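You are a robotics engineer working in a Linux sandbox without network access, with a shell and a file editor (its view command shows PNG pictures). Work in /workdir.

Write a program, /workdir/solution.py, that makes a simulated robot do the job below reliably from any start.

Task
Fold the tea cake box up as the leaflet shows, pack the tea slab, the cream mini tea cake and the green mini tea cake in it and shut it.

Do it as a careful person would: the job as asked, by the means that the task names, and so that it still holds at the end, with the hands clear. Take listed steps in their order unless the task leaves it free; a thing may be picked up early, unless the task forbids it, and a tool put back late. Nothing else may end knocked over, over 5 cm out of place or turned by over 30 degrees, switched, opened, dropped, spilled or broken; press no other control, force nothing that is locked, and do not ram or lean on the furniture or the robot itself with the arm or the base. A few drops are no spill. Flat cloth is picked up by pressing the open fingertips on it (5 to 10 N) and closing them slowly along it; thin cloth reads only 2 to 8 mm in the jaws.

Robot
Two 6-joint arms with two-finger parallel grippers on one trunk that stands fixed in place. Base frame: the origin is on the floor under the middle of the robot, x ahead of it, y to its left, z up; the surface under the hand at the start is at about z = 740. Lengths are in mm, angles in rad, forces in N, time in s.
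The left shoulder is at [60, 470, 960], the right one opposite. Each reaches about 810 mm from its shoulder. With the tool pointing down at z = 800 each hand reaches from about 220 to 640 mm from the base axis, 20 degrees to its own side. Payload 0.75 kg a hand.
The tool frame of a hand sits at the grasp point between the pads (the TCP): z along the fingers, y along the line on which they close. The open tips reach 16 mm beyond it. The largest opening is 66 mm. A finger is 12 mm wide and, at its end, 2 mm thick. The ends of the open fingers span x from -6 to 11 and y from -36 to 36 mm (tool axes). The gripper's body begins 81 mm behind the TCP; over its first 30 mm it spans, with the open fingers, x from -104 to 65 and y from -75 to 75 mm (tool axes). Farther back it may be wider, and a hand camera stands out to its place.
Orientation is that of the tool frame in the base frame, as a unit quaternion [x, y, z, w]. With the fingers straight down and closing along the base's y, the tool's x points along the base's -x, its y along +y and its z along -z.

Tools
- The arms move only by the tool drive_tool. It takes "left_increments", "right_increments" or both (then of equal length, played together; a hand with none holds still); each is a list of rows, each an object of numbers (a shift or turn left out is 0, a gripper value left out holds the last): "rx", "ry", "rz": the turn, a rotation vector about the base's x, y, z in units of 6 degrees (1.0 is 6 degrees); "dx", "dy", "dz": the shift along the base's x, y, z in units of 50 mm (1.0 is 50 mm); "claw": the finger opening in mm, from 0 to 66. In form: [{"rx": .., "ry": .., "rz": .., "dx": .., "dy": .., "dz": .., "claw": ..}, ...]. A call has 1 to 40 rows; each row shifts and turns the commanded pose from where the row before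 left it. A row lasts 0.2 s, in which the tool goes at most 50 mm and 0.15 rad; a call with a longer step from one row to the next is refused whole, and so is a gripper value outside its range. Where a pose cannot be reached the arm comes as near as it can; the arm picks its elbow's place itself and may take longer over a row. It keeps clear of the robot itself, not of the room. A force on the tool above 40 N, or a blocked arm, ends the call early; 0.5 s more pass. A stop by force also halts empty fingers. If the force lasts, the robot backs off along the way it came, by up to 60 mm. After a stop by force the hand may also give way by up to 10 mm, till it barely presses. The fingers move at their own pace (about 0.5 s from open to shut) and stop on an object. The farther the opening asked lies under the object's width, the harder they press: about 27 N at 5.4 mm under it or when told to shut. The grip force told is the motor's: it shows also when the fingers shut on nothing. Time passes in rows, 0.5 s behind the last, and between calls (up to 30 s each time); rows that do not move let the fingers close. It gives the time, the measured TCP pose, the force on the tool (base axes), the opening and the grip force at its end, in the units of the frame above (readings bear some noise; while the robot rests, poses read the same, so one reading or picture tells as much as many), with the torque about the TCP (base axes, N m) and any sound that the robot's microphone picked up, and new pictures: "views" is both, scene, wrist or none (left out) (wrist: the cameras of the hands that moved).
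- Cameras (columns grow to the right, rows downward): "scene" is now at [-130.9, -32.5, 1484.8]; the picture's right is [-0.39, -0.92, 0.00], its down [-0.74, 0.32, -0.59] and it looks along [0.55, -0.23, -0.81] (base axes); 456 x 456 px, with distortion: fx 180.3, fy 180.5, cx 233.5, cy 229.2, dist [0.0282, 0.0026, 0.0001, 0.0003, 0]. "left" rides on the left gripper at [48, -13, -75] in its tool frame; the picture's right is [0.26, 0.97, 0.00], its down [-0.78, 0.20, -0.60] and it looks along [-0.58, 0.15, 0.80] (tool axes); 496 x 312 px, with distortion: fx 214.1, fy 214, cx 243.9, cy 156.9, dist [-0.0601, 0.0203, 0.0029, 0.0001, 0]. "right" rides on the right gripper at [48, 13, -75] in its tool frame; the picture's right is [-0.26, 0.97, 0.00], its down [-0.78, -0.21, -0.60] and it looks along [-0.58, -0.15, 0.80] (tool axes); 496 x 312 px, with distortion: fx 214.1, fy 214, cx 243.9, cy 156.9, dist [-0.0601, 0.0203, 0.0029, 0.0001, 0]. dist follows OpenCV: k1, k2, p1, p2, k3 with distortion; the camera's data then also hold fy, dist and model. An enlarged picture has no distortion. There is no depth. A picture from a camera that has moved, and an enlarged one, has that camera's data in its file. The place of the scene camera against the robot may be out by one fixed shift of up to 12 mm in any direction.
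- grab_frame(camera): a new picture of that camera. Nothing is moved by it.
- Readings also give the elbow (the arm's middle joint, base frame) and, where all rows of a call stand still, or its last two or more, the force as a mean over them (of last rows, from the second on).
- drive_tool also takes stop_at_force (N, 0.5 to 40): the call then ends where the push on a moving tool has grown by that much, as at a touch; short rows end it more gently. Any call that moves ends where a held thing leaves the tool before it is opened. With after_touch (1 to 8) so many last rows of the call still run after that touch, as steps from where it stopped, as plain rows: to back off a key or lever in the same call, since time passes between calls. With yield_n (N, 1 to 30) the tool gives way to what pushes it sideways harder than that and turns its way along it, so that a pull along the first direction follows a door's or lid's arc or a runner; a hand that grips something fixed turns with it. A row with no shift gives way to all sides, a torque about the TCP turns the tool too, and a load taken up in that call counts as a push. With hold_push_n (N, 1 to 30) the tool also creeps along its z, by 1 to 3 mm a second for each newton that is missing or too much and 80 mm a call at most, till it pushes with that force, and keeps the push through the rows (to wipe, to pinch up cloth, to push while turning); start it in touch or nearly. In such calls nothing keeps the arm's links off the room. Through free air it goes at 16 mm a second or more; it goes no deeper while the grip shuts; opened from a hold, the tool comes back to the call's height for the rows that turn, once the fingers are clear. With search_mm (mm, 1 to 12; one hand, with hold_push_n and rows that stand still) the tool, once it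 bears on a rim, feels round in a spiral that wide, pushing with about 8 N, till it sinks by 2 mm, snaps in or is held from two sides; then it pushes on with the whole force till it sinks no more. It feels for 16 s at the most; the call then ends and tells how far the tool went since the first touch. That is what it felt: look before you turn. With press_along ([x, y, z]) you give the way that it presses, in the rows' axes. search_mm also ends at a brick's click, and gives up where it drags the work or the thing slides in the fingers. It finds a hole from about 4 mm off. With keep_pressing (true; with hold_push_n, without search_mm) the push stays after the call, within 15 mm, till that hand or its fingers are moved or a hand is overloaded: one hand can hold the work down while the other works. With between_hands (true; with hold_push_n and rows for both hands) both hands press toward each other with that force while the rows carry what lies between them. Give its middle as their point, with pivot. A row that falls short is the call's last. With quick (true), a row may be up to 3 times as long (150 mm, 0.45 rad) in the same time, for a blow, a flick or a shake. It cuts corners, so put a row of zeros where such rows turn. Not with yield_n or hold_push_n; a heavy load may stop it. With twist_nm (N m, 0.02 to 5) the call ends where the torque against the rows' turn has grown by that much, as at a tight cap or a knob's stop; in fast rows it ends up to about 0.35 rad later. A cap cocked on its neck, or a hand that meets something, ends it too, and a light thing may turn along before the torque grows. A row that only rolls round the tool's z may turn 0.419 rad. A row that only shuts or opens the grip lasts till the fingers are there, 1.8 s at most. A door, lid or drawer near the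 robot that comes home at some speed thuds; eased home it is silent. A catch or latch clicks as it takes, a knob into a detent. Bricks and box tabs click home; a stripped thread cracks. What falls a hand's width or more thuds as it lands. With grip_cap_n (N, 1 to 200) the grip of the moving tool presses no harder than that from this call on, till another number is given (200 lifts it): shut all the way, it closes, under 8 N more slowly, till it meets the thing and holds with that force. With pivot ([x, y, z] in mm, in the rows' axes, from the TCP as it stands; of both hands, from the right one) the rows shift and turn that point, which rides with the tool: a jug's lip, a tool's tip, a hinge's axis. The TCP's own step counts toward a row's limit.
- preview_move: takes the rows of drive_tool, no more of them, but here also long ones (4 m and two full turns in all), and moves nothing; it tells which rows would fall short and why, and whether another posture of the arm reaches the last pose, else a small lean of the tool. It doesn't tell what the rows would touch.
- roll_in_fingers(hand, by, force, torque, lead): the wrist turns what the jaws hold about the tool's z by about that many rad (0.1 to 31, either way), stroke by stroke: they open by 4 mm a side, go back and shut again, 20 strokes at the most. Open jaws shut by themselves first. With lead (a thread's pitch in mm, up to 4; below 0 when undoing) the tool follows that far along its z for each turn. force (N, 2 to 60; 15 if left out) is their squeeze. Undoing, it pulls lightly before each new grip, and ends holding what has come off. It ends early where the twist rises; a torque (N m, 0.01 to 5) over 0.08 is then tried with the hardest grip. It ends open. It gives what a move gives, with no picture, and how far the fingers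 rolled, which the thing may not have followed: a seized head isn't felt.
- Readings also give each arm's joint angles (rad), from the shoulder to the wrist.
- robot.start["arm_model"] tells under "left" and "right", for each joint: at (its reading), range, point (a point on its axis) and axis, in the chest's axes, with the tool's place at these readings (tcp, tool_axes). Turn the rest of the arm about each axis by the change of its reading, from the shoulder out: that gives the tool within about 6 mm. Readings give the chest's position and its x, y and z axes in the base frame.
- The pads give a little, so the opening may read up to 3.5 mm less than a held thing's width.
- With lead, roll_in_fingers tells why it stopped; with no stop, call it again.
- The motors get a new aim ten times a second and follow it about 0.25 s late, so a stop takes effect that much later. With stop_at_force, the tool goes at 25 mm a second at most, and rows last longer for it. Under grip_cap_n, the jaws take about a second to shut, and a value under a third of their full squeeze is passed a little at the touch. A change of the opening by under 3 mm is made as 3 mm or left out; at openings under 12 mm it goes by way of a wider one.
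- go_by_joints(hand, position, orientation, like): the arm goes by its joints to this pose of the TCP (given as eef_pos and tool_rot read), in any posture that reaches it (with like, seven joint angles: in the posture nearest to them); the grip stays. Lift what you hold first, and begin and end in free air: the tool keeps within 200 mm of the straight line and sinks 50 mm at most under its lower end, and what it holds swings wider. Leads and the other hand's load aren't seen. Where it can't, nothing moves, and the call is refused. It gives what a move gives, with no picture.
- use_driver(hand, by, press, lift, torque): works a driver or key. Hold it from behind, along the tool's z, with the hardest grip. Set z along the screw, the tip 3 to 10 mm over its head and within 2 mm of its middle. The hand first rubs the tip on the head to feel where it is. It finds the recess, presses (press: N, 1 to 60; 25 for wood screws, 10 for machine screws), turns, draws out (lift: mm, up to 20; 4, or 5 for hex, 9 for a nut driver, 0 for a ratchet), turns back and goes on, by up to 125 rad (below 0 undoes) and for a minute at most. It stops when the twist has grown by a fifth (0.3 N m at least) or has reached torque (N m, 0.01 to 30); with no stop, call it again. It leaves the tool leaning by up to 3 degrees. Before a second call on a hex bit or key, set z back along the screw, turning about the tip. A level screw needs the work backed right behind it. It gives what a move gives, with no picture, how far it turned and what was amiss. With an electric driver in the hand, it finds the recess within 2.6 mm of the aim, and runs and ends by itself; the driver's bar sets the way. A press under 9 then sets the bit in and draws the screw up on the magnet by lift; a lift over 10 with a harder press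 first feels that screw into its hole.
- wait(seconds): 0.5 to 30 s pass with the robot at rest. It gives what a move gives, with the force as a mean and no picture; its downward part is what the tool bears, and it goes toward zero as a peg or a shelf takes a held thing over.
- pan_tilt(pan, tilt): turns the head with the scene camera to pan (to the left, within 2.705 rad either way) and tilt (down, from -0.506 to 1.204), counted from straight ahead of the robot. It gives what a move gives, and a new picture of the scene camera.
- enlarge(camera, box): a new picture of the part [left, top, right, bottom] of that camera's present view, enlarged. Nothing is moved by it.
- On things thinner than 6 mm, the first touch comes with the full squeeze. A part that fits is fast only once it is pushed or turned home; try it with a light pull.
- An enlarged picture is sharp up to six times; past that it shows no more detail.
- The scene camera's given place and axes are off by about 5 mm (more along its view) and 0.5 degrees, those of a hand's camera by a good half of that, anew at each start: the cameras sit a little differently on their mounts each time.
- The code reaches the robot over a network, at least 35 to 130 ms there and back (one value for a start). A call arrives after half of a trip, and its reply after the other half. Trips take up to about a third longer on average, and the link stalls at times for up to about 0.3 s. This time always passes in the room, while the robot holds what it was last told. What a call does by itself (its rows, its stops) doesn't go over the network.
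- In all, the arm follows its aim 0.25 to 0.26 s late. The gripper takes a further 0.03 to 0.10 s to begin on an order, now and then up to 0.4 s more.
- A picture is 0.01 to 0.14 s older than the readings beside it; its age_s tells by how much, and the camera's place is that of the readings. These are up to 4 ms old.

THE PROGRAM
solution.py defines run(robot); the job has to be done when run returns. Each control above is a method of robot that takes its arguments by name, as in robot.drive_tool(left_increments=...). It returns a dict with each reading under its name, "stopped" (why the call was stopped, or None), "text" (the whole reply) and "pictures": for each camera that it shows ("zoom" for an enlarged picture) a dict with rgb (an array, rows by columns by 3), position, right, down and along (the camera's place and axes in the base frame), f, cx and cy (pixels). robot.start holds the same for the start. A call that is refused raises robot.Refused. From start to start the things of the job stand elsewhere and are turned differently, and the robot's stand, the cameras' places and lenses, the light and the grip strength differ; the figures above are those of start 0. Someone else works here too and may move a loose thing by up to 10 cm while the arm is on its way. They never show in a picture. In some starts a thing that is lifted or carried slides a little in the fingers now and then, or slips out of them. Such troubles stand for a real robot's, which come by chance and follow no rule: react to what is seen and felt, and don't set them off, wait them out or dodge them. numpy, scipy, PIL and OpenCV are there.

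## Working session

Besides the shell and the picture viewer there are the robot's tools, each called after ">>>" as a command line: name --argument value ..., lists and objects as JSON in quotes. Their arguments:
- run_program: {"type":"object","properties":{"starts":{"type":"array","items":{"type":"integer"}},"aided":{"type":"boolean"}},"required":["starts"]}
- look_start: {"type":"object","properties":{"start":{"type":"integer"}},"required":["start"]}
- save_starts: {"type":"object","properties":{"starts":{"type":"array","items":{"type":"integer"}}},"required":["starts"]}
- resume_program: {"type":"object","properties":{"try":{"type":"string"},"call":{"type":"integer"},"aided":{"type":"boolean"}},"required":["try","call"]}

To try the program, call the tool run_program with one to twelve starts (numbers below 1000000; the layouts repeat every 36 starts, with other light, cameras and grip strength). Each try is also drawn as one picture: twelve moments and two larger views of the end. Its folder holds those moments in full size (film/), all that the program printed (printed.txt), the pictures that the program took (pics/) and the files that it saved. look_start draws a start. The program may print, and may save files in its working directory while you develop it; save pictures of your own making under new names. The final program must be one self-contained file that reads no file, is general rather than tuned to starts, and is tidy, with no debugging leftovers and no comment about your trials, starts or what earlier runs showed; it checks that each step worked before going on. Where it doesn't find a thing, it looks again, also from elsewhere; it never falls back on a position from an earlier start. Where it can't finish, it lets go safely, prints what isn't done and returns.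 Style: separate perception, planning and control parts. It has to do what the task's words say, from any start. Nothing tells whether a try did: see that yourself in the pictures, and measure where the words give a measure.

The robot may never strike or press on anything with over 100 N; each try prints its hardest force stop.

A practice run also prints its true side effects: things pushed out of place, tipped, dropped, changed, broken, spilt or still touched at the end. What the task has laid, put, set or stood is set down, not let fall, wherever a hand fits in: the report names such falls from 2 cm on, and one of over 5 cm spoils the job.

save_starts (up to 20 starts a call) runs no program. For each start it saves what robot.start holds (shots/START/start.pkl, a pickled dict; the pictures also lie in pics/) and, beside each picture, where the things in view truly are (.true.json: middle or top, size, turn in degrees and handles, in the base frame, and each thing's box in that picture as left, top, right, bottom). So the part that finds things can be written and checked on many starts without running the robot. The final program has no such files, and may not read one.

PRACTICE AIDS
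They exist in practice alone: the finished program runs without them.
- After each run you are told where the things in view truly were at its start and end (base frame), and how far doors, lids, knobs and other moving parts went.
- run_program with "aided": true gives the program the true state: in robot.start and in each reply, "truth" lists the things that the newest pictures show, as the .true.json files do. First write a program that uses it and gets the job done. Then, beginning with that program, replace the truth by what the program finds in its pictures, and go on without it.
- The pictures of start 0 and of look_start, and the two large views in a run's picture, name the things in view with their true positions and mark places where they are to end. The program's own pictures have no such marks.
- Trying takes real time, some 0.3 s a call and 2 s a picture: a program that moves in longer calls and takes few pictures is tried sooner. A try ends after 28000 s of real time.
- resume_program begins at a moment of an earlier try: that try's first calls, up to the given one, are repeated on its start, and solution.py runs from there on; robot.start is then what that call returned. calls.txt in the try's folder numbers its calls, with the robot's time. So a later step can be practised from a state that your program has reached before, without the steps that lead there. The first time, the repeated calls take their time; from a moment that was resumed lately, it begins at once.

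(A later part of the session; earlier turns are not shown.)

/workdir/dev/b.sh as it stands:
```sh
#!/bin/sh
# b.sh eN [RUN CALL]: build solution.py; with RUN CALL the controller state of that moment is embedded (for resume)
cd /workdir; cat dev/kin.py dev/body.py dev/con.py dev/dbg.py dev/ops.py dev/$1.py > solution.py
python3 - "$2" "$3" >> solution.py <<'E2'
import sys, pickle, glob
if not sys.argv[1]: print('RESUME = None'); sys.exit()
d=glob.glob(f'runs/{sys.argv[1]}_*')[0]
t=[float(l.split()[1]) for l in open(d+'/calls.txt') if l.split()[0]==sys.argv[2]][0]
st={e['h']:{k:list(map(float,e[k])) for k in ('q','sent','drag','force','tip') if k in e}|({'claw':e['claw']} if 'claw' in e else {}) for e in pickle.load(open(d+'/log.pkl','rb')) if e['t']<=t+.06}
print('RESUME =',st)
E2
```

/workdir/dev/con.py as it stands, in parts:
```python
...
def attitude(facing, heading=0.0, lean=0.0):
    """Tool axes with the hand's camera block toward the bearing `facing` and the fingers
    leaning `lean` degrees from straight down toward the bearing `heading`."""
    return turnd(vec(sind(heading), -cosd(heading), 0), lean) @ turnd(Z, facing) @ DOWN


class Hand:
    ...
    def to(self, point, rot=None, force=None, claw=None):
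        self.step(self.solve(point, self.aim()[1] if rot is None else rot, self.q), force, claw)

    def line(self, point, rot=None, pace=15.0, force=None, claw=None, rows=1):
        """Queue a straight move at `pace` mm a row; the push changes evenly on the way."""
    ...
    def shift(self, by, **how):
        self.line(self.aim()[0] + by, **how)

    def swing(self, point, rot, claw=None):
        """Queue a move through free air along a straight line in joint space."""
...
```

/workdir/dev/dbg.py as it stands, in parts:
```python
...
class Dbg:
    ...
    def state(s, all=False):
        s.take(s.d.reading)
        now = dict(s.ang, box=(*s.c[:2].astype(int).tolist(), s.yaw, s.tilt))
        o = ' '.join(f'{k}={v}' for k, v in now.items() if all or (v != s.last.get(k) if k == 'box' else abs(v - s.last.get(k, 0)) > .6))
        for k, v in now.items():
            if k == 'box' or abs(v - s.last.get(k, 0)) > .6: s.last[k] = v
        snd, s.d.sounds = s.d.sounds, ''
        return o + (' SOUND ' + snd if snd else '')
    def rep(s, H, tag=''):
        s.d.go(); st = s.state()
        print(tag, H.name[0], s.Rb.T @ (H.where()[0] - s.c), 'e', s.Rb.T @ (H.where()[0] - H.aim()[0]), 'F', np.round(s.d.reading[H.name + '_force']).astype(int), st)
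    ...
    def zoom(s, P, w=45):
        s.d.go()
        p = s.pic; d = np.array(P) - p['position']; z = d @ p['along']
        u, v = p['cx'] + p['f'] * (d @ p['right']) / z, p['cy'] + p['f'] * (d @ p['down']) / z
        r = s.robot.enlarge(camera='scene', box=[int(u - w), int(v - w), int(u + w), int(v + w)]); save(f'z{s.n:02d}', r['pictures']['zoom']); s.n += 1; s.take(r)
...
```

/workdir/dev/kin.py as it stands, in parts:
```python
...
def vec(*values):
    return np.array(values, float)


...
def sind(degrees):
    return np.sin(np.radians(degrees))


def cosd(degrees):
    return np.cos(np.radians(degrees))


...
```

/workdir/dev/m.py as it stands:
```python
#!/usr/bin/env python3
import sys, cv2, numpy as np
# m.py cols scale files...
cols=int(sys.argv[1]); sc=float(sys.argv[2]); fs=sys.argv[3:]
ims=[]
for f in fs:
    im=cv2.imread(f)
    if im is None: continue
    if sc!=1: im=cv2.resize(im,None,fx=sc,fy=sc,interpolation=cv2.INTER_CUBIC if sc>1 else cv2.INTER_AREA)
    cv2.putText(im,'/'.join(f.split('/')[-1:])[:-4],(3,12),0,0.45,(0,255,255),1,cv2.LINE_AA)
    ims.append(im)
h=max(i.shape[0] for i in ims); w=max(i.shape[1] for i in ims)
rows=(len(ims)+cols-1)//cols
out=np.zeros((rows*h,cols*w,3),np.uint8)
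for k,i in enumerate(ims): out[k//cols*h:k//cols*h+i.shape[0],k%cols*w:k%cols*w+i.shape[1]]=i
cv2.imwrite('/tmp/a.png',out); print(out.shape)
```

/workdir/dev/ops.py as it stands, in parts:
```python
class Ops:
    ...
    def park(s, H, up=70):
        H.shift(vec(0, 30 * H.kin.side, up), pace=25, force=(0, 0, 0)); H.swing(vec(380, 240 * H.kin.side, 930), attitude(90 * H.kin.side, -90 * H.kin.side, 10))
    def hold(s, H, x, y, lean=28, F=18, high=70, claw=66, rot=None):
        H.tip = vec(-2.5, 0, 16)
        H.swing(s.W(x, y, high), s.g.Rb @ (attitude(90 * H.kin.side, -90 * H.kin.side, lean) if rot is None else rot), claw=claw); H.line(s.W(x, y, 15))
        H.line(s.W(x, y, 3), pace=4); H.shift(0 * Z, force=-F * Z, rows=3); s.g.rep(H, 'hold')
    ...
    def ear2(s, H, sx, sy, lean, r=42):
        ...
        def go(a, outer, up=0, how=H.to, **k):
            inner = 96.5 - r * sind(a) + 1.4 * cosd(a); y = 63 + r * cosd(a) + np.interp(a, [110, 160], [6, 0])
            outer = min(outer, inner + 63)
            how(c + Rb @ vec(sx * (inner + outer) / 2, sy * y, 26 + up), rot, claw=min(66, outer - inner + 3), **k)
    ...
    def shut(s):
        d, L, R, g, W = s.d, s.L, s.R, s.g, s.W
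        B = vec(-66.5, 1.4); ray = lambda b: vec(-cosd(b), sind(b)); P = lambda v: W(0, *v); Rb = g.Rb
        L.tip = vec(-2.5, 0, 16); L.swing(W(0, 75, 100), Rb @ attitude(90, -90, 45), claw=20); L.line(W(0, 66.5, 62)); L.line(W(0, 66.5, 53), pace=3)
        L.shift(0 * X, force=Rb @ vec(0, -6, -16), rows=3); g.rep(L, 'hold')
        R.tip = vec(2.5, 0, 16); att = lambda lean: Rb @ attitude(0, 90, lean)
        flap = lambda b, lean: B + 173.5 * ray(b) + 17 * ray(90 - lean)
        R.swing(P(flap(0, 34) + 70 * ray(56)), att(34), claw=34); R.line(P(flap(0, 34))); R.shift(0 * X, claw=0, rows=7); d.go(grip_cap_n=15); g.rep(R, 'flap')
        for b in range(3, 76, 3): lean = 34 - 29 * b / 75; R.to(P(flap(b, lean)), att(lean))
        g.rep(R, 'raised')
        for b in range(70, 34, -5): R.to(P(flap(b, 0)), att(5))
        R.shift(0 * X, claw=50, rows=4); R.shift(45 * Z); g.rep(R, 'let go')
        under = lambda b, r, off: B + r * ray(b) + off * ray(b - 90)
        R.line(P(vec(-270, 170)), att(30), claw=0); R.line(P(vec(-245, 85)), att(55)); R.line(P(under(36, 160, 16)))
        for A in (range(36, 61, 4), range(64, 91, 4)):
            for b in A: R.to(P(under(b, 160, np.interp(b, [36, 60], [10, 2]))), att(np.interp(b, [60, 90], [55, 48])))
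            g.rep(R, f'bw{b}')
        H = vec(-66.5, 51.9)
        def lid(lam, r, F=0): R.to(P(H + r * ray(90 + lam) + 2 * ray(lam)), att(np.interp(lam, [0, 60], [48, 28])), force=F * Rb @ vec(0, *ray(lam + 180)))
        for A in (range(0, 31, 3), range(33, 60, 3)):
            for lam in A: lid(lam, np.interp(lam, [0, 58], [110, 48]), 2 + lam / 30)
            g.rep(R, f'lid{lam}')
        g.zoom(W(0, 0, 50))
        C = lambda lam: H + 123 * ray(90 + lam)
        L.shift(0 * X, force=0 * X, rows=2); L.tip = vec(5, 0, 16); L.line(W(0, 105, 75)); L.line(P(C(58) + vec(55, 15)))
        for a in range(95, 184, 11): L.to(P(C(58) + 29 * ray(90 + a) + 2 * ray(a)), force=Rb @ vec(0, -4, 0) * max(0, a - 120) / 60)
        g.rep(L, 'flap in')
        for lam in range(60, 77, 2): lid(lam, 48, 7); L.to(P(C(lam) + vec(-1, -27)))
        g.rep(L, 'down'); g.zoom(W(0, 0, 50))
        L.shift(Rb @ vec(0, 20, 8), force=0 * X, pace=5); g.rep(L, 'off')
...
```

```bash
cd /workdir && head -24 runs/039_start5/printed.txt | cut -c1-200; python3 dev/m.py 2 1 runs/039_start5/z0[1-4].png; tail -22 runs/039_start5/calls.txt | tr '\n' ';'
```

```text
hold l [ 0.4 67.1 50.7] e [ 0.4  0.6 -2.3] F [-2  4 10] flap=62.7 top=76.7 inn=102.3 Nw=92.6 Fw=93.8 NS=88.8 FS=88.8 Nbe=86.5 Fbe=79.4 box=(402, 51, 0.0, 0)
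ear2 in r [ 90.6 -94.6  23.9] e [-3.8 -1.5 -2.1] F [-6 -4  1] 
ear110 r [ 82.3 -54.   26.9] e [-2.   0.7  0.9] F [-8 -7  1] Fbe=112.0
ear160 r [ 89.1 -22.4  27.4] e [-2.9  0.2  1.4] F [-9 -9  1] FS=90.1 Fbe=159.4 box=(401, 50, 0.0, 0)
pinch 8.8 r [ 94.  -20.8  27.7] e [-2.  -1.8  1.7] F [-12 -12   4] Fbe=172.0 box=(400, 49, 0.0, 0)
ear2 off r [ 88.9 -78.8  68.9] e [-0.2 -0.9 -2.1] F [ 0 -1 -2] Fbe=95.5
ear2 in r [-98.9 -91.1  25.6] e [-4.5  1.9 -0.4] F [1 2 1] 
ear110 r [-86.4 -54.5  26.7] e [-2.2  0.2  0.7] F [-3 -7  1] Nbe=111.1
ear160 r [-91.2 -22.6  27.6] e [-0.3  0.9  1.6] F [-3 -7  2] Nbe=159.5
pinch 8.5 r [-93.  -21.3  27.7] e [ 1.  -0.3  1.7] F [-3 -8  3] NS=90.6 Nbe=172.0
ear2 off r [-87.4 -80.1  69.6] e [-0.3 -0.2 -1.4] F [ 0  0 -4] Nbe=96.8
up l [-19.9 192.  191.6] e [0.1 0.  1.6] F [-1  0 -4] box=(400, 48, 0.0, 0)
at r [ -14.5 -322.9   14. ] e [ 1.5  2.1 -1. ] F [-1  0  2] fw=89.6
   grip 46.0 7.2
set r [ -2.4 -35.5  16.2] e [-2.4  1.5 -0.6] F [0 4 3] Nbe=93.7 Fbe=93.4
left r [ -1.6 -36.7  84.2] e [-1.6  0.3 -2.6] F [ 0 -1 -4] Nbe=93.0 Fbe=92.2
[(array([ -4., -36.,  13.]), 179.0), (array([  90., -342.,   10.]), -36.0), (array([ -50., -485.,   10.]), 154.0)]
at r [  90.1 -342.6   14.3] e [ 0.1 -0.6 -0.7] F [-5 -1  3] 
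   grip 55.2 7.2
set r [37.5 18.6 17. ] e [-1.5  2.6  0.2] F [-2 -3  4] 
left r [37.1 16.  84.1] e [-1.9 -0.  -2.7] F [ 1  1 -4] 
[(array([ -4., -36.,  13.]), 179.0), (array([36., 17., 13.]), -36.0), (array([ -50., -485.,   10.]), 154.0)]
at r [ -49.1 -486.    14. ] e [ 0.9 -1.  -1. ] F [-5 -1  1] 
   grip 55.2 3.3
(912, 912, 3)
209 569.3 s drive_tool;210 572.8 s drive_tool;211 576.4 s drive_tool;212 576.5 s enlarge;213 580.9 s drive_tool;214 589.2 s drive_tool;215 595.2 s drive_tool;216 599.5 s drive_tool;217 604.6 s drive_tool;218 606.8 s drive_tool;219 609.7 s drive_tool;220 612.2 s drive_tool;221 612.2 s enlarge;222 616.7 s drive_tool;223 619.2 s drive_tool;224 619.3 s enlarge;225 620.9 s drive_tool;226 622.6 s drive_tool;227 626.7 s drive_tool;228 632.2 s drive_tool;229 636.4 s drive_tool;230 636.5 s enlarge;
```

View /tmp/a.png

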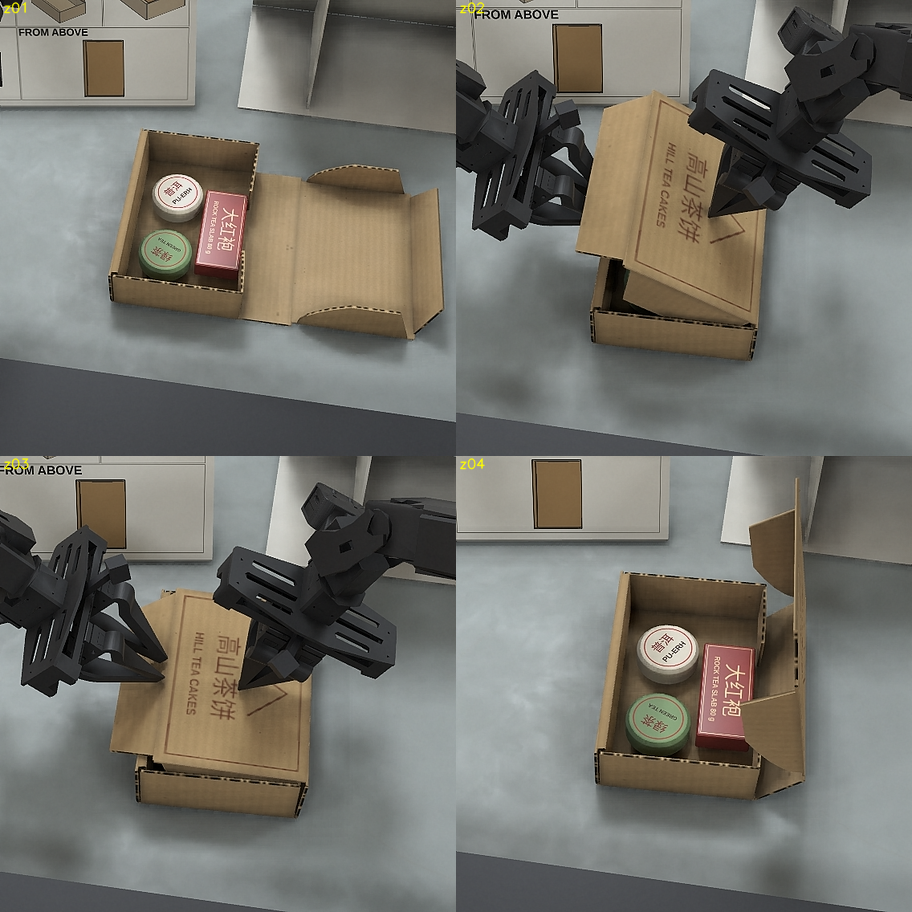

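```bash
cd /workdir
cat > dev/e24.py <<'EOF'
def flatten(s):
    d, L, R, g, W = s.d, s.L, s.R, s.g, s.W
    s.hold(L, 0, -142, high=110, claw=20)
    R.tip = vec(2.5, 0, 16); ray = lambda b: vec(-cosd(b), sind(b)); P = lambda v: W(0, *v); K = vec(-240, 1.4)
    at = lambda a: P(K + 31 * ray(a) + 3 * ray(a - 90))
    R.swing(at(30) + 70 * Z - 10 * Y, g.Rb @ attitude(0, 90, 32), claw=0); R.line(at(30) - 10 * Y)
    for A in ((45, 60, 75, 90, 100, 110, 120), (130, 140, 150, 160, 170)):
        for a in A: R.to(at(a), force=g.Rb @ vec(0, *ray(a + 90)) * np.interp(a, [60, 120], [0, 5]))
        g.rep(R, f'flap{a}')
    R.shift(0 * X, force=-12 * Z, rows=3); g.rep(R, 'flat')
    for a in range(160, 59, -15): R.to(at(a), force=0 * Z)
    R.shift(vec(0, -15, 40)); g.rep(R, 'done')
    L.shift(0 * X, force=0 * Z, rows=2); L.shift(110 * Z)
def shut(s):
    d, L, R, g, W = s.d, s.L, s.R, s.g, s.W
    B = vec(-66.5, 1.4); ray = lambda b: vec(-cosd(b), sind(b)); P = lambda v: W(0, *v); Rb = g.Rb; V = lambda v: Rb @ vec(0, *v)
    a = vec(-sind(35), -cosd(35)); n = vec(cosd(35), -sind(35)); I = vec(59.3, 55.2) + 7 * a; gap = 16
    L.tip = vec(2.5, 0, 16); L.swing(P(I + gap / 2 * n + vec(0, 50)), Rb @ attitude(0, -90, 35), claw=45); L.line(P(I + gap / 2 * n)); L.shift(0 * X, claw=gap + 3, rows=4)
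    L.shift(0 * X, force=V((-3, -10)), rows=3); g.rep(L, 'hold')
    R.tip = vec(2.5, 0, 16); r = 175
    R.swing(P((-254, 60)), Rb @ attitude(0, 90, 32), claw=0); R.line(P((-254, 12))); R.line(P((-254, -3)), pace=3); g.rep(R, 'down')
    R.line(P((-254, 0)), force=-1.5 * Z); R.line(P((-241, 0)), force=V((2, -1)), pace=3); R.shift(0 * X, force=V((4, 0)), rows=3); g.rep(R, 'in')
    for A in ((1, 2, 3, 5, 7, 10), (13, 16, 20, 24, 28, 32, 36, 40), (45, 50, 55, 60, 65), (70, 75, 80, 85, 90)):
        for b in A:
            R.to(P(B + (r - np.interp(b, [30, 70], [0, 16])) * ray(b) + 1.4 * ray(b - 90) * min(1, b / 30)), force=V(-np.interp(b, [25, 55], [4, 0]) * ray(b) + 1.5 * min(1, b / 5) * ray(b + 90)))
        g.rep(R, f'bw{b}')
    H = vec(-66.5, 51.9)
    def lid(lam, F): R.to(P(H + np.interp(lam, [0, 60], [108, 75]) * ray(90 + lam) + 2 * ray(lam)), force=F * V(ray(lam + 180)))
    for A in (range(0, 31, 5), range(35, 56, 4), range(58, 68, 3), range(70, 81, 2)):
        for lam in A: lid(lam, 2 + lam / 40)
        g.rep(R, f'lid{lam}')
        if lam in (67, 80): g.zoom(W(0, 30, 60), 35)
    L.shift(0 * X, force=0 * X, claw=gap + 9, rows=3); L.shift(V(-30 * a + 4 * n), pace=5); g.rep(L, 'off')
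    for lam in range(82, 91, 2): lid(lam, 6)
    R.shift(0 * X, force=-12 * Z, rows=3); g.rep(R, 'shut'); s.park(L)
    R.shift(0 * X, force=0 * X, rows=2); R.shift(8 * Z, pace=2); g.rep(R, 'eased'); R.shift(50 * Z); s.park(R); g.rep(R, 'away')
def run(robot):
    o = Ops(robot); d, L, R, g, W = o.d, o.L, o.R, o.g, o.W
    flatten(o); shut(o); g.zoom(W(0, 0, 20)); print(g.state(True))
EOF
sh dev/b.sh e24 && python3 dev/dry.py 5 397 48 0 -p 2>&1 | tail -30; sh dev/b.sh e24 039 212
```

```text
zero left [ 0.  0.  0. -0.  0.  0.]
zero right [ 0.  0.  0. -0.  0.  0.]
hold; flap120; flap170; flat; done; hold; down; in; bw10; bw40; bw65; bw90; lid30; lid55; lid67; lid80; off; shut; eased; away; bw=-0.0 Nbe=0.0 NS=0.0 lid=-0.0 Nw=0.0 fw=-0.0 Nfe=-0.0 Fbe=0.0 FS=0.0 top=-0.0 Fw=0.0 box=(397, 48, 0.0, 0)

calls 22 time 63.800000000000004
```

>>> resume_program --try "039_start5" --call 212 --aided true

```text
start 5: the program ran to its end; ended at 641 s after 24 calls; force stops 0; side effects: none; picture: runs/040_start5/film.png
truly, at the start (base frame, mm): tea cake box middle [394.0, 104.0, 741.0], turned 177.0 degrees; tea slab middle [381.0, -268.0, 750.0], turned 155.0 degrees; tea cake box inside top [393.0, 102.0, 743.0], turned 177.0 degrees; mini tea cake middle [490.0, -294.0, 750.0], turned -36.0 degrees; mini tea cake middle [350.0, -437.0, 750.0], turned 154.0 degrees; tea cake box back wall middle [389.0, 12.0, 741.0], turned to -0.0 degrees (shut 90.0, open 0.0); tea cake box right back ear middle [268.0, 19.0, 741.0], turned to 0.0 degrees (shut 90.0, open 0.0); tea cake box right side middle [272.0, 110.0, 741.0], turned to 0.0 degrees (shut 90.0, open 0.0); tea cake box lid middle [385.0, -74.0, 741.0], turned to -0.0 degrees (shut 90.0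, open 0.0); tea cake box right lid wing middle [274.0, -71.0, 741.0], turned to 0.0 degrees (shut 90.0, open 0.0); tea cake box front wall middle [398.0, 196.0, 741.0], turned to -0.0 degrees (shut 90.0, open 0.0); tea cake box right front ear middle [277.0, 202.0, 741.0], turned to -0.0 degrees (shut 90.0, open 0.0); tea cake box left back ear middle [510.0, 7.0, 741.0], turned to 0.0 degrees (shut 90.0, open 0.0); tea cake box left side middle [515.0, 98.0, 741.0], turned to 0.0 degrees (shut 90.0, open 0.0); tea cake box wall top middle [400.0, 224.0, 741.0], turned to -0.0 degrees (shut 90.0, open 0.0); tea cake box left lid wing middle [495.0, -83.0, 741.0], turned to 0.0 degrees (shut 90.0, open 0.0)
truly, at the end (base frame, mm): tea cake box middle [393.0, 55.0, 741.0], turned 178.0 degrees; tea slab middle [389.0, 19.0, 753.0], turned 178.0 degrees; tea cake box inside top [393.0, 53.0, 743.0], turned 178.0 degrees; mini tea cake middle [431.0, 71.0, 753.0], turned -37.0 degrees; mini tea cake middle [354.0, 76.0, 753.0], turned 63.0 degrees; tea cake box lid flap middle [387.0, -166.0, 813.0], turned to 93.4 degrees (shut 90.0, open 0.0); tea cake box wall top middle [395.0, 118.0, 792.0], turned to 76.1 degrees (shut 90.0, open 0.0); tea cake box lid middle [388.0, -118.0, 771.0], turned to 15.6 degrees (shut 90.0, open 0.0); tea cake box front wall middle [395.0, 122.0, 767.0], turned to 89.6 degrees (shut 90.0, open 0.0); tea cake box right lid wing middle [297.0, -111.0, 789.0], turned to 92.5 degrees (shut 90.0, open 0.0); tea cake box inner wall middle [395.0, 115.0, 769.0], turned to 102.8 degrees (shut 90.0, open 0.0); tea cake box left lid wing middle [479.0, -117.0, 789.0], turned to 93.7 degrees (shut 90.0, open 0.0); tea cake box right side middle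 [297.0, 58.0, 767.0], turned to 89.6 degrees (shut 90.0, open 0.0); tea cake box left side middle [490.0, 52.0, 767.0], turned to 90.0 degrees (shut 90.0, open 0.0); tea cake box back wall middle [391.0, -37.0, 744.0], turned to 6.7 degrees (shut 90.0, open 0.0); leaflet middle [647.0, 286.0, 873.0], turned -81.0 degrees
truly, parts that move: tea cake box back wall turns from 90 (shut) to 0 (open) degrees: -0 at the start, -0.2 to 6.7 on the way, 6.7 at the end; tea cake box right back ear turns from 90 (shut) to 0 (open) degrees: 0 at the start, 0 to 93 on the way, 92.8 at the end; tea cake box right side turns from 90 (shut) to 0 (open) degrees: 0 at the start, 0 to 90.6 on the way, 89.6 at the end; tea cake box lid turns from 90 (shut) to 0 (open) degrees: -0 at the start, -0 to 49.8 on the way, 15.6 at the end; tea cake box right lid wing turns from 90 (shut) to 0 (open) degrees: 0 at the start, 0 to 92.6 on the way, 92.5 at the end; tea cake box front wall turns from 90 (shut) to 0 (open) degrees: -0 at the start, -0 to 90.3 on the way, 89.6 at the end; tea cake box right front ear turns from 90 (shut) to 0 (open) degrees: -0 at the start, -0 to -0 on the way, -0 at the end; tea cake box left back ear turns from 90 (shut) to 0 (open) degrees: 0 at the start, 0 to 172 on the way, 92 at the end
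hold l [  -2.  -140.6    0.9] e [-2.   1.4 -2.1] F [ 1  0 17] flap=62.6 top=76.2 Nw=92.5 fw=89.6 inn=102.7 Fw=93.8 NS=89.7 Nbe=93.0 FS=90.1 Fbe=92.2 box=(397, 48, 0.0, 0)
flap120 r [  -2.2 -225.3   26.4] e [-2.2  1.8 -3.4] F [-3 -6  4] flap=127.7
flap170 r [  -1.7 -212.1    7.8] e [-1.7 -2.1 -2. ] F [-7 -9 14] flap=172.0
flat r [  -1.2 -211.6    7.5] e [-1.2 -1.6 -2.3] F [ -6 -10  22] 
done r [  -1.9 -268.1   66.9] e [-1.9  0.3 -2.6] F [ 4  2 -3] flap=93.9
hold l [-5.2 59.7 37.5] e [-5.2  0.8 -7.4] F [ 2 -2  3] box=(397, 51, 0.0, 0)
down r [  -3.4 -253.4    1.1] e [0.1 1.6 4.1] F [-9 -7 17] box=(396, 52, 1.0, 0)
in r [   3.6 -243.     1.3] e [ 3.6 -2.   1.3] F [-4 -9  7] 
bw10 r [   4.9 -239.5   29.1] e [-4.4  1.2 -2.2] F [ 1 -4 -5] lid=5.1 box=(395, 54, -1.0, 0)
bw40 r [   5.1 -201.2  110.5] e [-0.4 -1.9  0.3] F [-1 -5 -1] lid=15.0 box=(393, 55, -2.0, 0)
bw65 r [   0.4 -135.1  147.8] e [0.4 0.8 1.1] F [-5 -6  1] lid=49.8
bw90 r [ -6.3 -66.1 159.8] e [-6.3  1.8 -0.6] F [-5 -6  0] lid=15.6 bw=6.7
lid30 r [ -7.3 -19.4 130.4] e [-7.3  3.1 -1.8] F [-6 -6  0] 
lid55 r [-6.8 -2.6 92.7] e [-6.8  1.4 -5.4] F [-5 -6  1] 
lid67 r [-5.4  1.7 75.7] e [-5.4 -0.  -7.4] F [-5 -6  1] 
lid80 r [-5.1  5.7 60. ] e [-5.1 -1.3 -6.9] F [-3 -6  2] 
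off l [ 0.1 75.3 67.8] e [-1.3 -0.1  0.6] F [ 4 -3 -4] 
shut r [-8.9  0.7 31.5] e [ -8.9  -7.8 -22.4] F [ 0 -1  2] 
eased r [-3.2 10.6 61.1] e [-3.2  2.1 -0.8] F [ 1  3 -3] 
away r [  -4.3 -295.9  190.2] e [-1.6 -0.7  0.2] F [4 2 0] 
flap=93.4 top=76.1 Nw=92.5 lid=15.6 fw=89.6 inn=102.8 Fw=93.7 bw=6.7 NS=89.6 Nbe=92.8 FS=90.0 Fbe=92.0 box=(393, 55, -2.0, 0)
```

View /workdir/runs/040_start5/film.png

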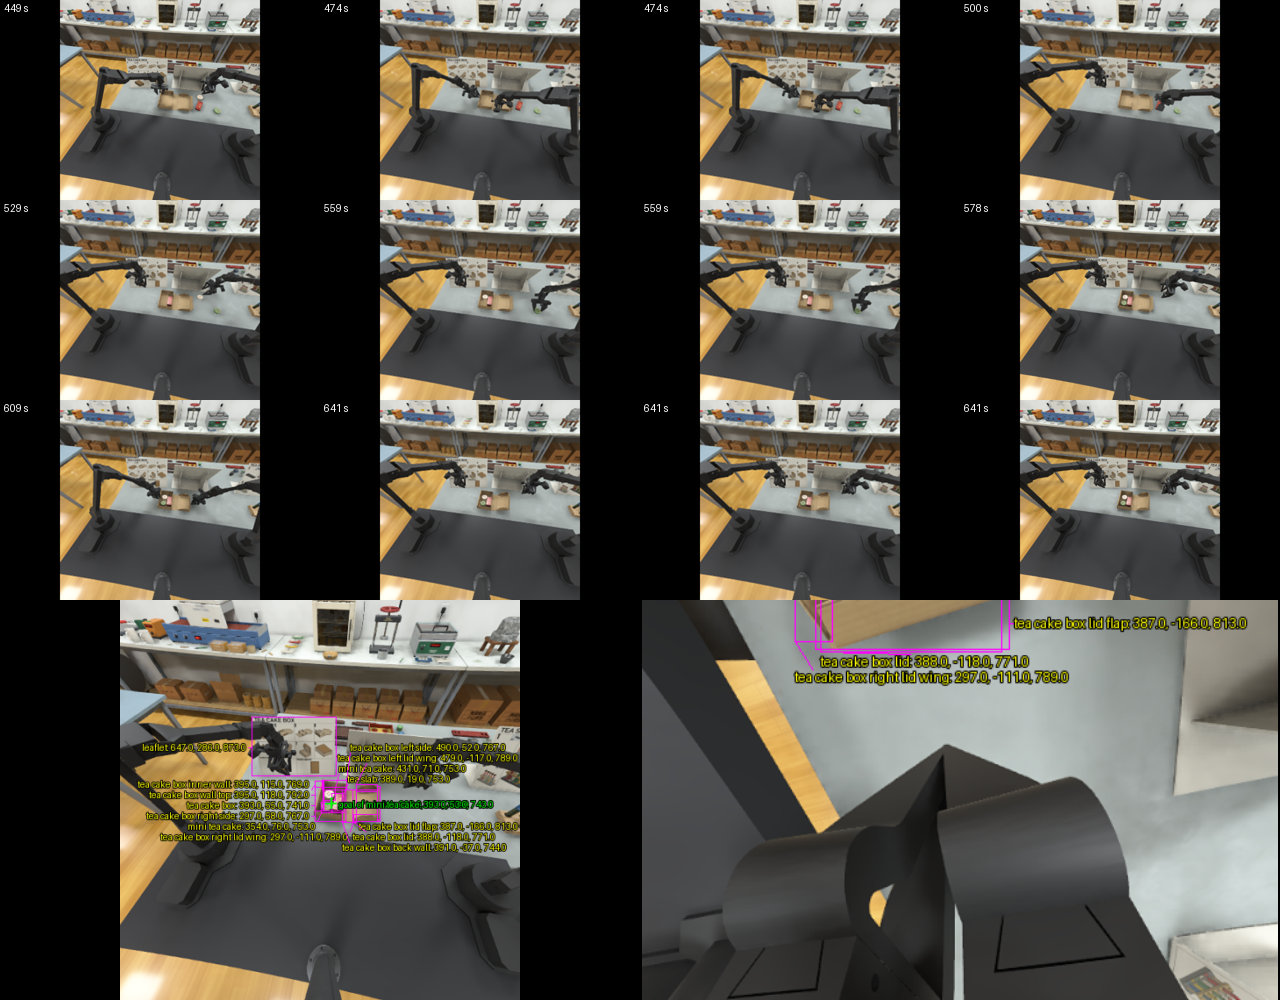

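```bash
cd /workdir
python3 - <<'EOF'
s=open('dev/e24.py').read()
a=s.index("    a = vec(-sind(35)"); b=s.index("    R.tip = vec(2.5, 0, 16); r = 175")
s=s[:a]+"""    I = vec(52.5, 53.3); a = vec(-cosd(22), -sind(22))
    L.tip = vec(2.5, 0, 16); L.swing(P(I + vec(0, 50)), Rb @ attitude(0, -90, 45), claw=0); L.line(P(I + vec(0, 10))); L.line(P(I - vec(0, 2)), pace=3)
    L.shift(0 * X, force=V((-1, -12)), rows=3); g.rep(L, 'hold')
"""+s[b:]
a=s.index("    for A in ((1, 2, 3"); b=s.index("    H = vec(-66.5, 51.9)")
s=s[:a]+"""    for A in ((1, 2, 3, 5, 7, 9, 11, 13, 15, 17), (19, 21, 23, 25, 27, 29, 31, 33), (36, 40, 45, 50, 55, 60), (65, 70, 75, 80, 85, 90)):
        for b in A:
            lean = np.interp(b, [5, 17, 55, 90], [32, 64, 64, 36]); depth = np.interp(b, [17, 35], [0, 26])
            slope = np.radians(max(0, 90 - (lean - 23) - b))
            R.to(P(B + (r - depth) * ray(b) + (1.4 * min(1, b / 20) + depth * np.tan(slope)) * ray(b - 90)), Rb @ attitude(0, 90, lean),
                 force=V(-np.interp(b, [12, 30], [4, 0]) * ray(b) + 1.5 * min(1, b / 5) * ray(b + 90)))
        g.rep(R, f'bw{b}')
"""+s[b:]
s=s.replace("[108, 75]","[98, 75]").replace("range(70, 81, 2)","range(70, 79, 2)").replace("(67, 80)","(67, 78)").replace("range(82, 91, 2)","range(80, 91, 2)")
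s=s.replace("L.shift(0 * X, force=0 * X, claw=gap + 9, rows=3); L.shift(V(-30 * a + 4 * n), pace=5)","L.shift(0 * X, force=0 * X, rows=3); L.shift(V((2, 4))); L.shift(V(-30 * a), pace=5)")
open('dev/e25.py','w').write(s)
EOF
sh dev/b.sh e25 && python3 dev/dry.py 5 397 48 0 -p 2>&1 | tail -30; sh dev/b.sh e25 039 212
```

```text
zero left [ 0.  0.  0. -0.  0.  0.]
zero right [ 0.  0.  0. -0.  0.  0.]
hold; flap120; flap170; flat; done; hold; down; in;    near: low=24
bw17; bw33; bw60; bw90; lid30; lid55; lid67; lid78; off; shut; eased; away; bw=-0.0 Nbe=0.0 NS=0.0 lid=-0.0 Nw=0.0 fw=-0.0 Nfe=-0.0 Fbe=0.0 FS=0.0 top=-0.0 Fw=0.0 box=(397, 48, 0.0, 0)

calls 22 time 65.39999999999999
```

>>> resume_program --try "039_start5" --call 212 --aided true

```text
start 5: the program ran to its end; ended at 641 s after 24 calls; force stops 0; side effects: none; picture: runs/041_start5/film.png
truly, at the start (base frame, mm): tea cake box middle [394.0, 104.0, 741.0], turned 177.0 degrees; tea slab middle [381.0, -268.0, 750.0], turned 155.0 degrees; tea cake box inside top [393.0, 102.0, 743.0], turned 177.0 degrees; mini tea cake middle [490.0, -294.0, 750.0], turned -36.0 degrees; mini tea cake middle [350.0, -437.0, 750.0], turned 154.0 degrees; tea cake box back wall middle [389.0, 12.0, 741.0], turned to -0.0 degrees (shut 90.0, open 0.0); tea cake box right back ear middle [268.0, 19.0, 741.0], turned to 0.0 degrees (shut 90.0, open 0.0); tea cake box right side middle [272.0, 110.0, 741.0], turned to 0.0 degrees (shut 90.0, open 0.0); tea cake box lid middle [385.0, -74.0, 741.0], turned to -0.0 degrees (shut 90.0, open 0.0); tea cake box right lid wing middle [274.0, -71.0, 741.0], turned to 0.0 degrees (shut 90.0, open 0.0); tea cake box front wall middle [398.0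, 196.0, 741.0], turned to -0.0 degrees (shut 90.0, open 0.0); tea cake box right front ear middle [277.0, 202.0, 741.0], turned to -0.0 degrees (shut 90.0, open 0.0); tea cake box left back ear middle [510.0, 7.0, 741.0], turned to 0.0 degrees (shut 90.0, open 0.0); tea cake box left side middle [515.0, 98.0, 741.0], turned to 0.0 degrees (shut 90.0, open 0.0); tea cake box wall top middle [400.0, 224.0, 741.0], turned to -0.0 degrees (shut 90.0, open 0.0); tea cake box left lid wing middle [495.0, -83.0, 741.0], turned to 0.0 degrees (shut 90.0, open 0.0)
truly, at the end (base frame, mm): tea cake box middle [399.0, 50.0, 741.0], turned 179.0 degrees; tea slab middle [396.0, 14.0, 753.0], turned 179.0 degrees; tea cake box inside top [399.0, 49.0, 743.0], turned 179.0 degrees; mini tea cake middle [436.0, 67.0, 753.0], turned -36.0 degrees; mini tea cake middle [359.0, 70.0, 753.0], turned 64.0 degrees; tea cake box lid flap middle [397.0, -165.0, 816.0], turned to 93.9 degrees (shut 90.0, open 0.0); tea cake box wall top middle [400.0, 114.0, 792.0], turned to 76.2 degrees (shut 90.0, open 0.0); tea cake box lid middle [397.0, -121.0, 770.0], turned to 27.5 degrees (shut 90.0, open 0.0); tea cake box right lid wing middle [306.0, -114.0, 788.0], turned to 92.5 degrees (shut 90.0, open 0.0); tea cake box front wall middle [400.0, 117.0, 767.0], turned to 89.6 degrees (shut 90.0, open 0.0); tea cake box inner wall middle [400.0, 110.0, 769.0], turned to 102.8 degrees (shut 90.0, open 0.0); tea cake box left lid wing middle [488.0, -116.0, 788.0], turned to 93.7 degrees (shut 90.0, open 0.0); tea cake box right side middle [302.0, 51.0, 767.0], turned to 89.6 degrees (shut 90.0, open 0.0); tea cake box back wall middle [398.0, -42.0, 741.0], turned to -0.0 degrees (shut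 90.0, open 0.0); leaflet middle [647.0, 286.0, 873.0], turned -81.0 degrees; tea cake box left side middle [496.0, 49.0, 767.0], turned to 90.0 degrees (shut 90.0, open 0.0)
truly, parts that move: tea cake box back wall turns from 90 (shut) to 0 (open) degrees: -0 at the start, -0.1 to 8 on the way, -0 at the end; tea cake box right back ear turns from 90 (shut) to 0 (open) degrees: 0 at the start, 0 to 93 on the way, 93 at the end; tea cake box right side turns from 90 (shut) to 0 (open) degrees: 0 at the start, 0 to 89.7 on the way, 89.6 at the end; tea cake box lid turns from 90 (shut) to 0 (open) degrees: -0 at the start, -0 to 70.4 on the way, 27.5 at the end; tea cake box right lid wing turns from 90 (shut) to 0 (open) degrees: 0 at the start, 0 to 92.5 on the way, 92.5 at the end; tea cake box front wall turns from 90 (shut) to 0 (open) degrees: -0 at the start, -0 to 90.6 on the way, 89.6 at the end; tea cake box right front ear turns from 90 (shut) to 0 (open) degrees: -0 at the start, -0 to -0 on the way, -0 at the end; tea cake box left back ear turns from 90 (shut) to 0 (open) degrees: 0 at the start, 0 to 92.2 on the way, 92.2 at the end
hold l [  -2.  -141.1    0.9] e [-2.   0.9 -2.1] F [ 2 -2 17] flap=62.6 top=76.2 Nw=92.5 fw=89.6 inn=102.7 Fw=93.8 NS=89.7 Nbe=93.0 FS=90.1 Fbe=92.2 box=(397, 48, 0.0, 0)
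flap120 r [  -2.2 -225.3   27. ] e [-2.2  1.8 -2.8] F [-3 -6  4] flap=127.0
flap170 r [  -1.6 -212.     7.8] e [-1.6 -2.  -2. ] F [-8 -9 14] flap=172.0
flat r [  -1.2 -211.4    7.6] e [-1.2 -1.4 -2.2] F [-6 -9 23] 
done r [  -2.  -267.8   66.7] e [-2.   0.7 -2.8] F [ 4  2 -4] flap=94.1
hold l [ 0.1 53.6 52.8] e [0.1 0.1 1.5] F [-4  5 18] top=77.4 fw=90.6 box=(397, 47, 0.0, 0)
down r [   0.6 -252.3    0.8] e [0.6 1.7 3.8] F [-10  -8  18] 
in r [   3.4 -243.3    1.3] e [ 3.4 -2.3  1.3] F [-2 -9  7] 
   near: low=24
bw17 r [   5.  -234.2   49.9] e [-3.2  0.8 -1.5] F [ 1 -2  4] lid=9.4 box=(397, 48, -2.0, 0)
bw33 r [   4.3 -208.8   85.1] e [ 8.7 -8.5  7.7] F [ -4 -15   7] lid=43.6 box=(398, 50, -1.0, 0)
bw60 r [  -1.8 -141.9  131.3] e [-0.8  0.3  1.5] F [ 0 -1 -2] lid=70.4 bw=8.0 box=(399, 50, -1.0, 0)
bw90 r [ -6.8 -63.6 150.3] e [-6.8  4.3 -0.1] F [-6 -5 -1] lid=27.5 bw=-0.0
lid30 r [ -8.9 -20.9 125.2] e [-8.9  4.  -2.6] F [-5 -6  1] 
lid55 r [-8.  -3.  93.5] e [-8.   1.7 -4.1] F [-6 -5  2] 
lid67 r [-7.2  2.4 76. ] e [-7.2  0.6 -7.1] F [-5 -6  2] 
lid78 r [-4.7  5.2 61.1] e [-4.7 -1.3 -8.3] F [-5 -6  2] 
off l [-4.9 80.4 67.8] e [-1.5  0.2  1.3] F [ 4 -3 -4] top=76.2 fw=89.6
shut r [-8.9  2.5 31.9] e [ -8.9  -6.  -22. ] F [0 1 2] 
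eased r [-4.   9.7 59.5] e [-4.   1.2 -2.4] F [ 0 -1 -3] 
away r [ -15.8 -290.1  189.8] e [-1.9  0.2 -0.2] F [ 5  3 -1] 
flap=93.9 top=76.2 Nw=92.5 lid=27.5 fw=89.6 inn=102.8 Fw=93.7 bw=-0.0 NS=89.6 Nbe=93.0 FS=90.0 Fbe=92.2 box=(399, 50, -1.0, 0)
```

```bash
cd /workdir
python3 - <<'EOF'
s=open('dev/e25.py').read()
a=s.index("    R.tip = vec(2.5, 0, 16); r = 175"); b=s.index("    H = vec(-66.5, 51.9)")
s=s[:a]+"""    R.tip = vec(2.5, 0, 16); att = lambda lean: Rb @ attitude(0, 90, lean)
    flap = lambda b, lean: B + 174 * ray(b) + 17 * ray(90 - lean)
    R.swing(P(flap(0, 0) + (0, 60)), att(0), claw=34); R.line(P(flap(0, 0))); R.shift(0 * X, claw=0, rows=7); d.go(grip_cap_n=15); g.rep(R, 'flap')
    lean = lambda b: -min(b, 18)
    for b in range(3, 73, 3): R.to(P(flap(b, lean(b))), att(lean(b)))
    g.rep(R, 'raised')
    for b in range(67, 31, -5): R.to(P(flap(b, lean(b))), att(lean(b)))
    R.shift(0 * X, claw=50, rows=4); R.shift(V(40 * ray(115))); g.rep(R, 'let go')
    def under(b, r=150):
        lean = np.interp(b, [55, 90], [62, 36]); slope = np.radians(max(0, 90 - (lean - 23) - b))
        return P(B + r * ray(b) + (2 + 25 * np.tan(slope)) * ray(b - 90)), att(lean)
    R.line(P((-285, 180)), att(15), claw=0); R.line(*under(27, 200)); R.line(*under(27)); g.rep(R, 'under')
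    for A in (range(30, 61, 5), range(65, 91, 5)):
        for b in A: R.to(*under(b), force=V(1.5 * ray(b + 90)))
        g.rep(R, f'bw{b}')
"""+s[b:]
open('dev/e26.py','w').write(s)
EOF
sh dev/b.sh e26 && python3 dev/dry.py 5 397 48 0 -p 2>&1 | tail -30; sh dev/b.sh e26 039 212
```

```text
zero left [ 0.  0.  0. -0.  0.  0.]
zero right [ 0.  0.  0. -0.  0.  0.]
hold; flap120; flap170; flat; done; hold; flap; Traceback (most recent call last):
  File "/workdir/dev/dry.py", line 53, in <module>
    f=Fake(int(a[0]),[float(v) for v in a[1:]]); S.run(f); print('\ncalls',f.calls,'time',f.t)
                                                 ~~~~~^^^
  File "/workdir/solution.py", line 610, in run
    flatten(o); shut(o); g.zoom(W(0, 0, 20)); print(g.state(True))
                ~~~~^^^
  File "/workdir/solution.py", line 587, in shut
    for b in range(3, 73, 3): R.to(P(flap(b, lean(b))), att(lean(b)))
                              ~~~~^^^^^^^^^^^^^^^^^^^^^^^^^^^^^^^^^^^
  File "/workdir/solution.py", line 231, in to
    self.step(self.solve(point, self.aim()[1] if rot is None else rot, self.q), force, claw)
              ~~~~~~~~~~^^^^^^^^^^^^^^^^^^^^^^^^^^^^^^^^^^^^^^^^^^^^^^^^^^^^^^
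  File "/workdir/solution.py", line 189, in solve
    raise Trouble(f'the {self.name} hand cannot reach {np.round(point)} {np.degrees(q)} {short}')
solution.Trouble: the right hand cannot reach [397. -67. 923.] [ 54.1  57.5  21.5 -11.6 115.3  50.5] -2.437317332453631
```

```bash
cd /workdir && sed -i 's/-min(b, 18)/-min(b, 13)/' dev/e26.py && sh dev/b.sh e26 && python3 dev/dry.py 5 397 48 0 -p 2>&1 | tail -5; sh dev/b.sh e26 039 212
```

```text
zero left [ 0.  0.  0. -0.  0.  0.]
zero right [ 0.  0.  0. -0.  0.  0.]
hold; flap120; flap170; flat; done; hold; flap; raised; let go; under; bw60; bw90; lid30; lid55; lid67; lid78; off; shut; eased; away; bw=-0.0 Nbe=0.0 NS=0.0 lid=-0.0 Nw=0.0 fw=-0.0 Nfe=-0.0 Fbe=0.0 FS=0.0 top=-0.0 Fw=0.0 box=(397, 48, 0.0, 0)

calls 22 time 73.6
```

>>> resume_program --try "039_start5" --call 212 --aided true

```text
start 5: the program crashed; ended at 637 s after 18 calls; force stops 1, the hardest at 40 N; side effects: cake box lid is still touched; cake box roll is still touched; cake box flap is still touched; picture: runs/042_start5/film.png
truly, at the start (base frame, mm): tea cake box middle [394.0, 104.0, 741.0], turned 177.0 degrees; tea slab middle [381.0, -268.0, 750.0], turned 155.0 degrees; tea cake box inside top [393.0, 102.0, 743.0], turned 177.0 degrees; mini tea cake middle [490.0, -294.0, 750.0], turned -36.0 degrees; mini tea cake middle [350.0, -437.0, 750.0], turned 154.0 degrees; tea cake box back wall middle [389.0, 12.0, 741.0], turned to -0.0 degrees (shut 90.0, open 0.0); tea cake box right back ear middle [268.0, 19.0, 741.0], turned to 0.0 degrees (shut 90.0, open 0.0); tea cake box right side middle [272.0, 110.0, 741.0], turned to 0.0 degrees (shut 90.0, open 0.0); tea cake box lid middle [385.0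, -74.0, 741.0], turned to -0.0 degrees (shut 90.0, open 0.0); tea cake box right lid wing middle [274.0, -71.0, 741.0], turned to 0.0 degrees (shut 90.0, open 0.0); tea cake box front wall middle [398.0, 196.0, 741.0], turned to -0.0 degrees (shut 90.0, open 0.0); tea cake box right front ear middle [277.0, 202.0, 741.0], turned to -0.0 degrees (shut 90.0, open 0.0); tea cake box left back ear middle [510.0, 7.0, 741.0], turned to 0.0 degrees (shut 90.0, open 0.0); tea cake box left side middle [515.0, 98.0, 741.0], turned to 0.0 degrees (shut 90.0, open 0.0); tea cake box wall top middle [400.0, 224.0, 741.0], turned to -0.0 degrees (shut 90.0, open 0.0); tea cake box left lid wing middle [495.0, -83.0, 741.0], turned to 0.0 degrees (shut 90.0, open 0.0)
truly, at the end (base frame, mm): tea cake box middle [411.0, 58.0, 741.0], turned -179.0 degrees; mini tea cake middle [371.0, 78.0, 753.0], turned 65.0 degrees; tea cake box wall top middle [410.0, 122.0, 792.0], turned to 79.7 degrees (shut 90.0, open 0.0); tea cake box lid middle [412.0, 43.0, 826.0], turned to 55.4 degrees (shut 90.0, open 0.0); tea cake box inner wall middle [410.0, 118.0, 768.0], turned to 99.3 degrees (shut 90.0, open 0.0); tea cake box front wall middle [410.0, 125.0, 767.0], turned to 89.5 degrees (shut 90.0, open 0.0); tea cake box lid flap middle [410.0, 112.0, 850.0], turned to 64.9 degrees (shut 90.0, open 0.0); tea cake box right lid wing middle [320.0, 55.0, 812.0], turned to 92.5 degrees (shut 90.0, open 0.0); tea cake box back wall middle [413.0, -8.0, 767.0], turned to 90.6 degrees (shut 90.0, open 0.0); tea cake box right back ear middle [344.0, -4.0, 767.0], turned to 92.9 degrees (shut 90.0, open 0.0); tea cake box right side middle [315.0, 57.0, 767.0], turned to 89.6 degrees (shut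 90.0, open 0.0); leaflet middle [647.0, 286.0, 873.0], turned -81.0 degrees; leaflet middle [685.0, -200.0, 873.0], turned 89.0 degrees
truly, parts that move: tea cake box back wall turns from 90 (shut) to 0 (open) degrees: -0 at the start, -0.1 to 90.6 on the way, 90.6 at the end; tea cake box right back ear turns from 90 (shut) to 0 (open) degrees: 0 at the start, 0 to 93 on the way, 92.9 at the end; tea cake box right side turns from 90 (shut) to 0 (open) degrees: 0 at the start, 0 to 89.7 on the way, 89.6 at the end; tea cake box lid turns from 90 (shut) to 0 (open) degrees: -0 at the start, -0 to 55.5 on the way, 55.4 at the end; tea cake box right lid wing turns from 90 (shut) to 0 (open) degrees: 0 at the start, 0 to 92.5 on the way, 92.5 at the end; tea cake box front wall turns from 90 (shut) to 0 (open) degrees: -0 at the start, -0 to 90.5 on the way, 89.5 at the end; tea cake box right front ear turns from 90 (shut) to 0 (open) degrees: -0 at the start, -0 to -0 on the way, -0 at the end; tea cake box left back ear turns from 90 (shut) to 0 (open) degrees: 0 at the start, 0 to 92.3 on the way, 92.3 at the end
hold l [  -3.3 -140.8    0.9] e [-3.3  1.2 -2.1] F [ 2 -2 18] flap=62.6 top=76.2 Nw=92.5 fw=89.6 inn=102.7 Fw=93.8 NS=89.7 Nbe=93.0 FS=90.1 Fbe=92.2 box=(397, 48, 0.0, 0)
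flap120 r [  -2.8 -225.6   26.5] e [-2.8  1.5 -3.3] F [-3 -7  4] flap=127.0
flap170 r [  -1.7 -212.1    7.5] e [-1.7 -2.1 -2.3] F [-10 -10  15] flap=172.0
flat r [  -1.3 -211.8    7.2] e [-1.3 -1.9 -2.6] F [-8 -9 22] 
done r [  -1.9 -268.5   66.3] e [-1.9 -0.  -3.2] F [ 4  2 -3] flap=94.2
hold l [ 0.6 54.4 53. ] e [0.6 0.9 1.7] F [-4  4 19] fw=90.5 box=(397, 47, 0.0, 0)
flap r [   0.4 -239.7   15.3] e [-3.8  0.7 -3.1] F [-1 -1  1] flap=90.2 box=(397, 47, -1.0, 0)
raised r [  -2.  -116.2  181.1] e [-2.   0.3 -2.3] F [ -8 -11  -4] flap=29.8 top=77.3 lid=9.4 bw=64.0 box=(397, 47, -1.0, 1)
let go r [  -3.  -193.6  142.8] e [-2.7 -0.2 -3.6] F [-1 -1 -3] flap=66.2 lid=0.1 box=(397, 47, -1.0, 0)
under r [  -3.1 -206.4   55. ] e [-3.1 -0.3 -2.8] F [-2 -3  4] bw=26.5
bw60 r [  -4.2 -142.4  129.6] e [-4.2  0.8 -0.7] F [-1 -2 -4] lid=6.1 bw=57.1
bw90 r [ -4.4 -67.7 151.6] e [-4.4  0.8  0.2] F [-5 -6  0] lid=8.0 bw=85.6
lid30 r [ -2.7 -23.3 127.9] e [-2.7  1.7  0.1] F [-5 -6  2] lid=30.8 bw=90.6
lid55 r [-4.2 -2.1 98.7] e [-4.2  2.6  1. ] F [ -7 -10   6] lid=55.0
lid67 r [-4.2 -0.7 97.8] e [ 0.7  0.6 14.8] F [-11 -20  20] flap=64.8 top=78.3 fw=89.5 inn=100.7 box=(402, 50, 0.0, 0)
!! stopped in row 5 (right hand): the force on the tool passed its limit at 40 N (the readings are from after the stop); the commanded pose is now the measured one
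Traceback (most recent call last):
  File "solution.py", line 610, in run
    flatten(o); shut(o); g.zoom(W(0, 0, 20)); print(g.state(True))
                ~~~~^^^
  File "solution.py", line 602, in shut
    g.rep(R, f'lid{lam}')
    ~~~~~^^^^^^^^^^^^^^^^
  File "solution.py", line 338, in rep
    s.d.go(); st = s.state()
    ~~~~~~^^
  File "solution.py", line 375, in go
    _go(self, **o)
    ~~~^^^^^^^^^^^
  File "solution.py", line 289, in go
    raise Trouble(f'a move was cut short ({stop})')
<run_path>.Trouble: a move was cut short (stopped in row 5 (right hand): the force on the tool passed its limit at 40 N (the readings are from after the stop); the commanded pose is now the measured one)
```

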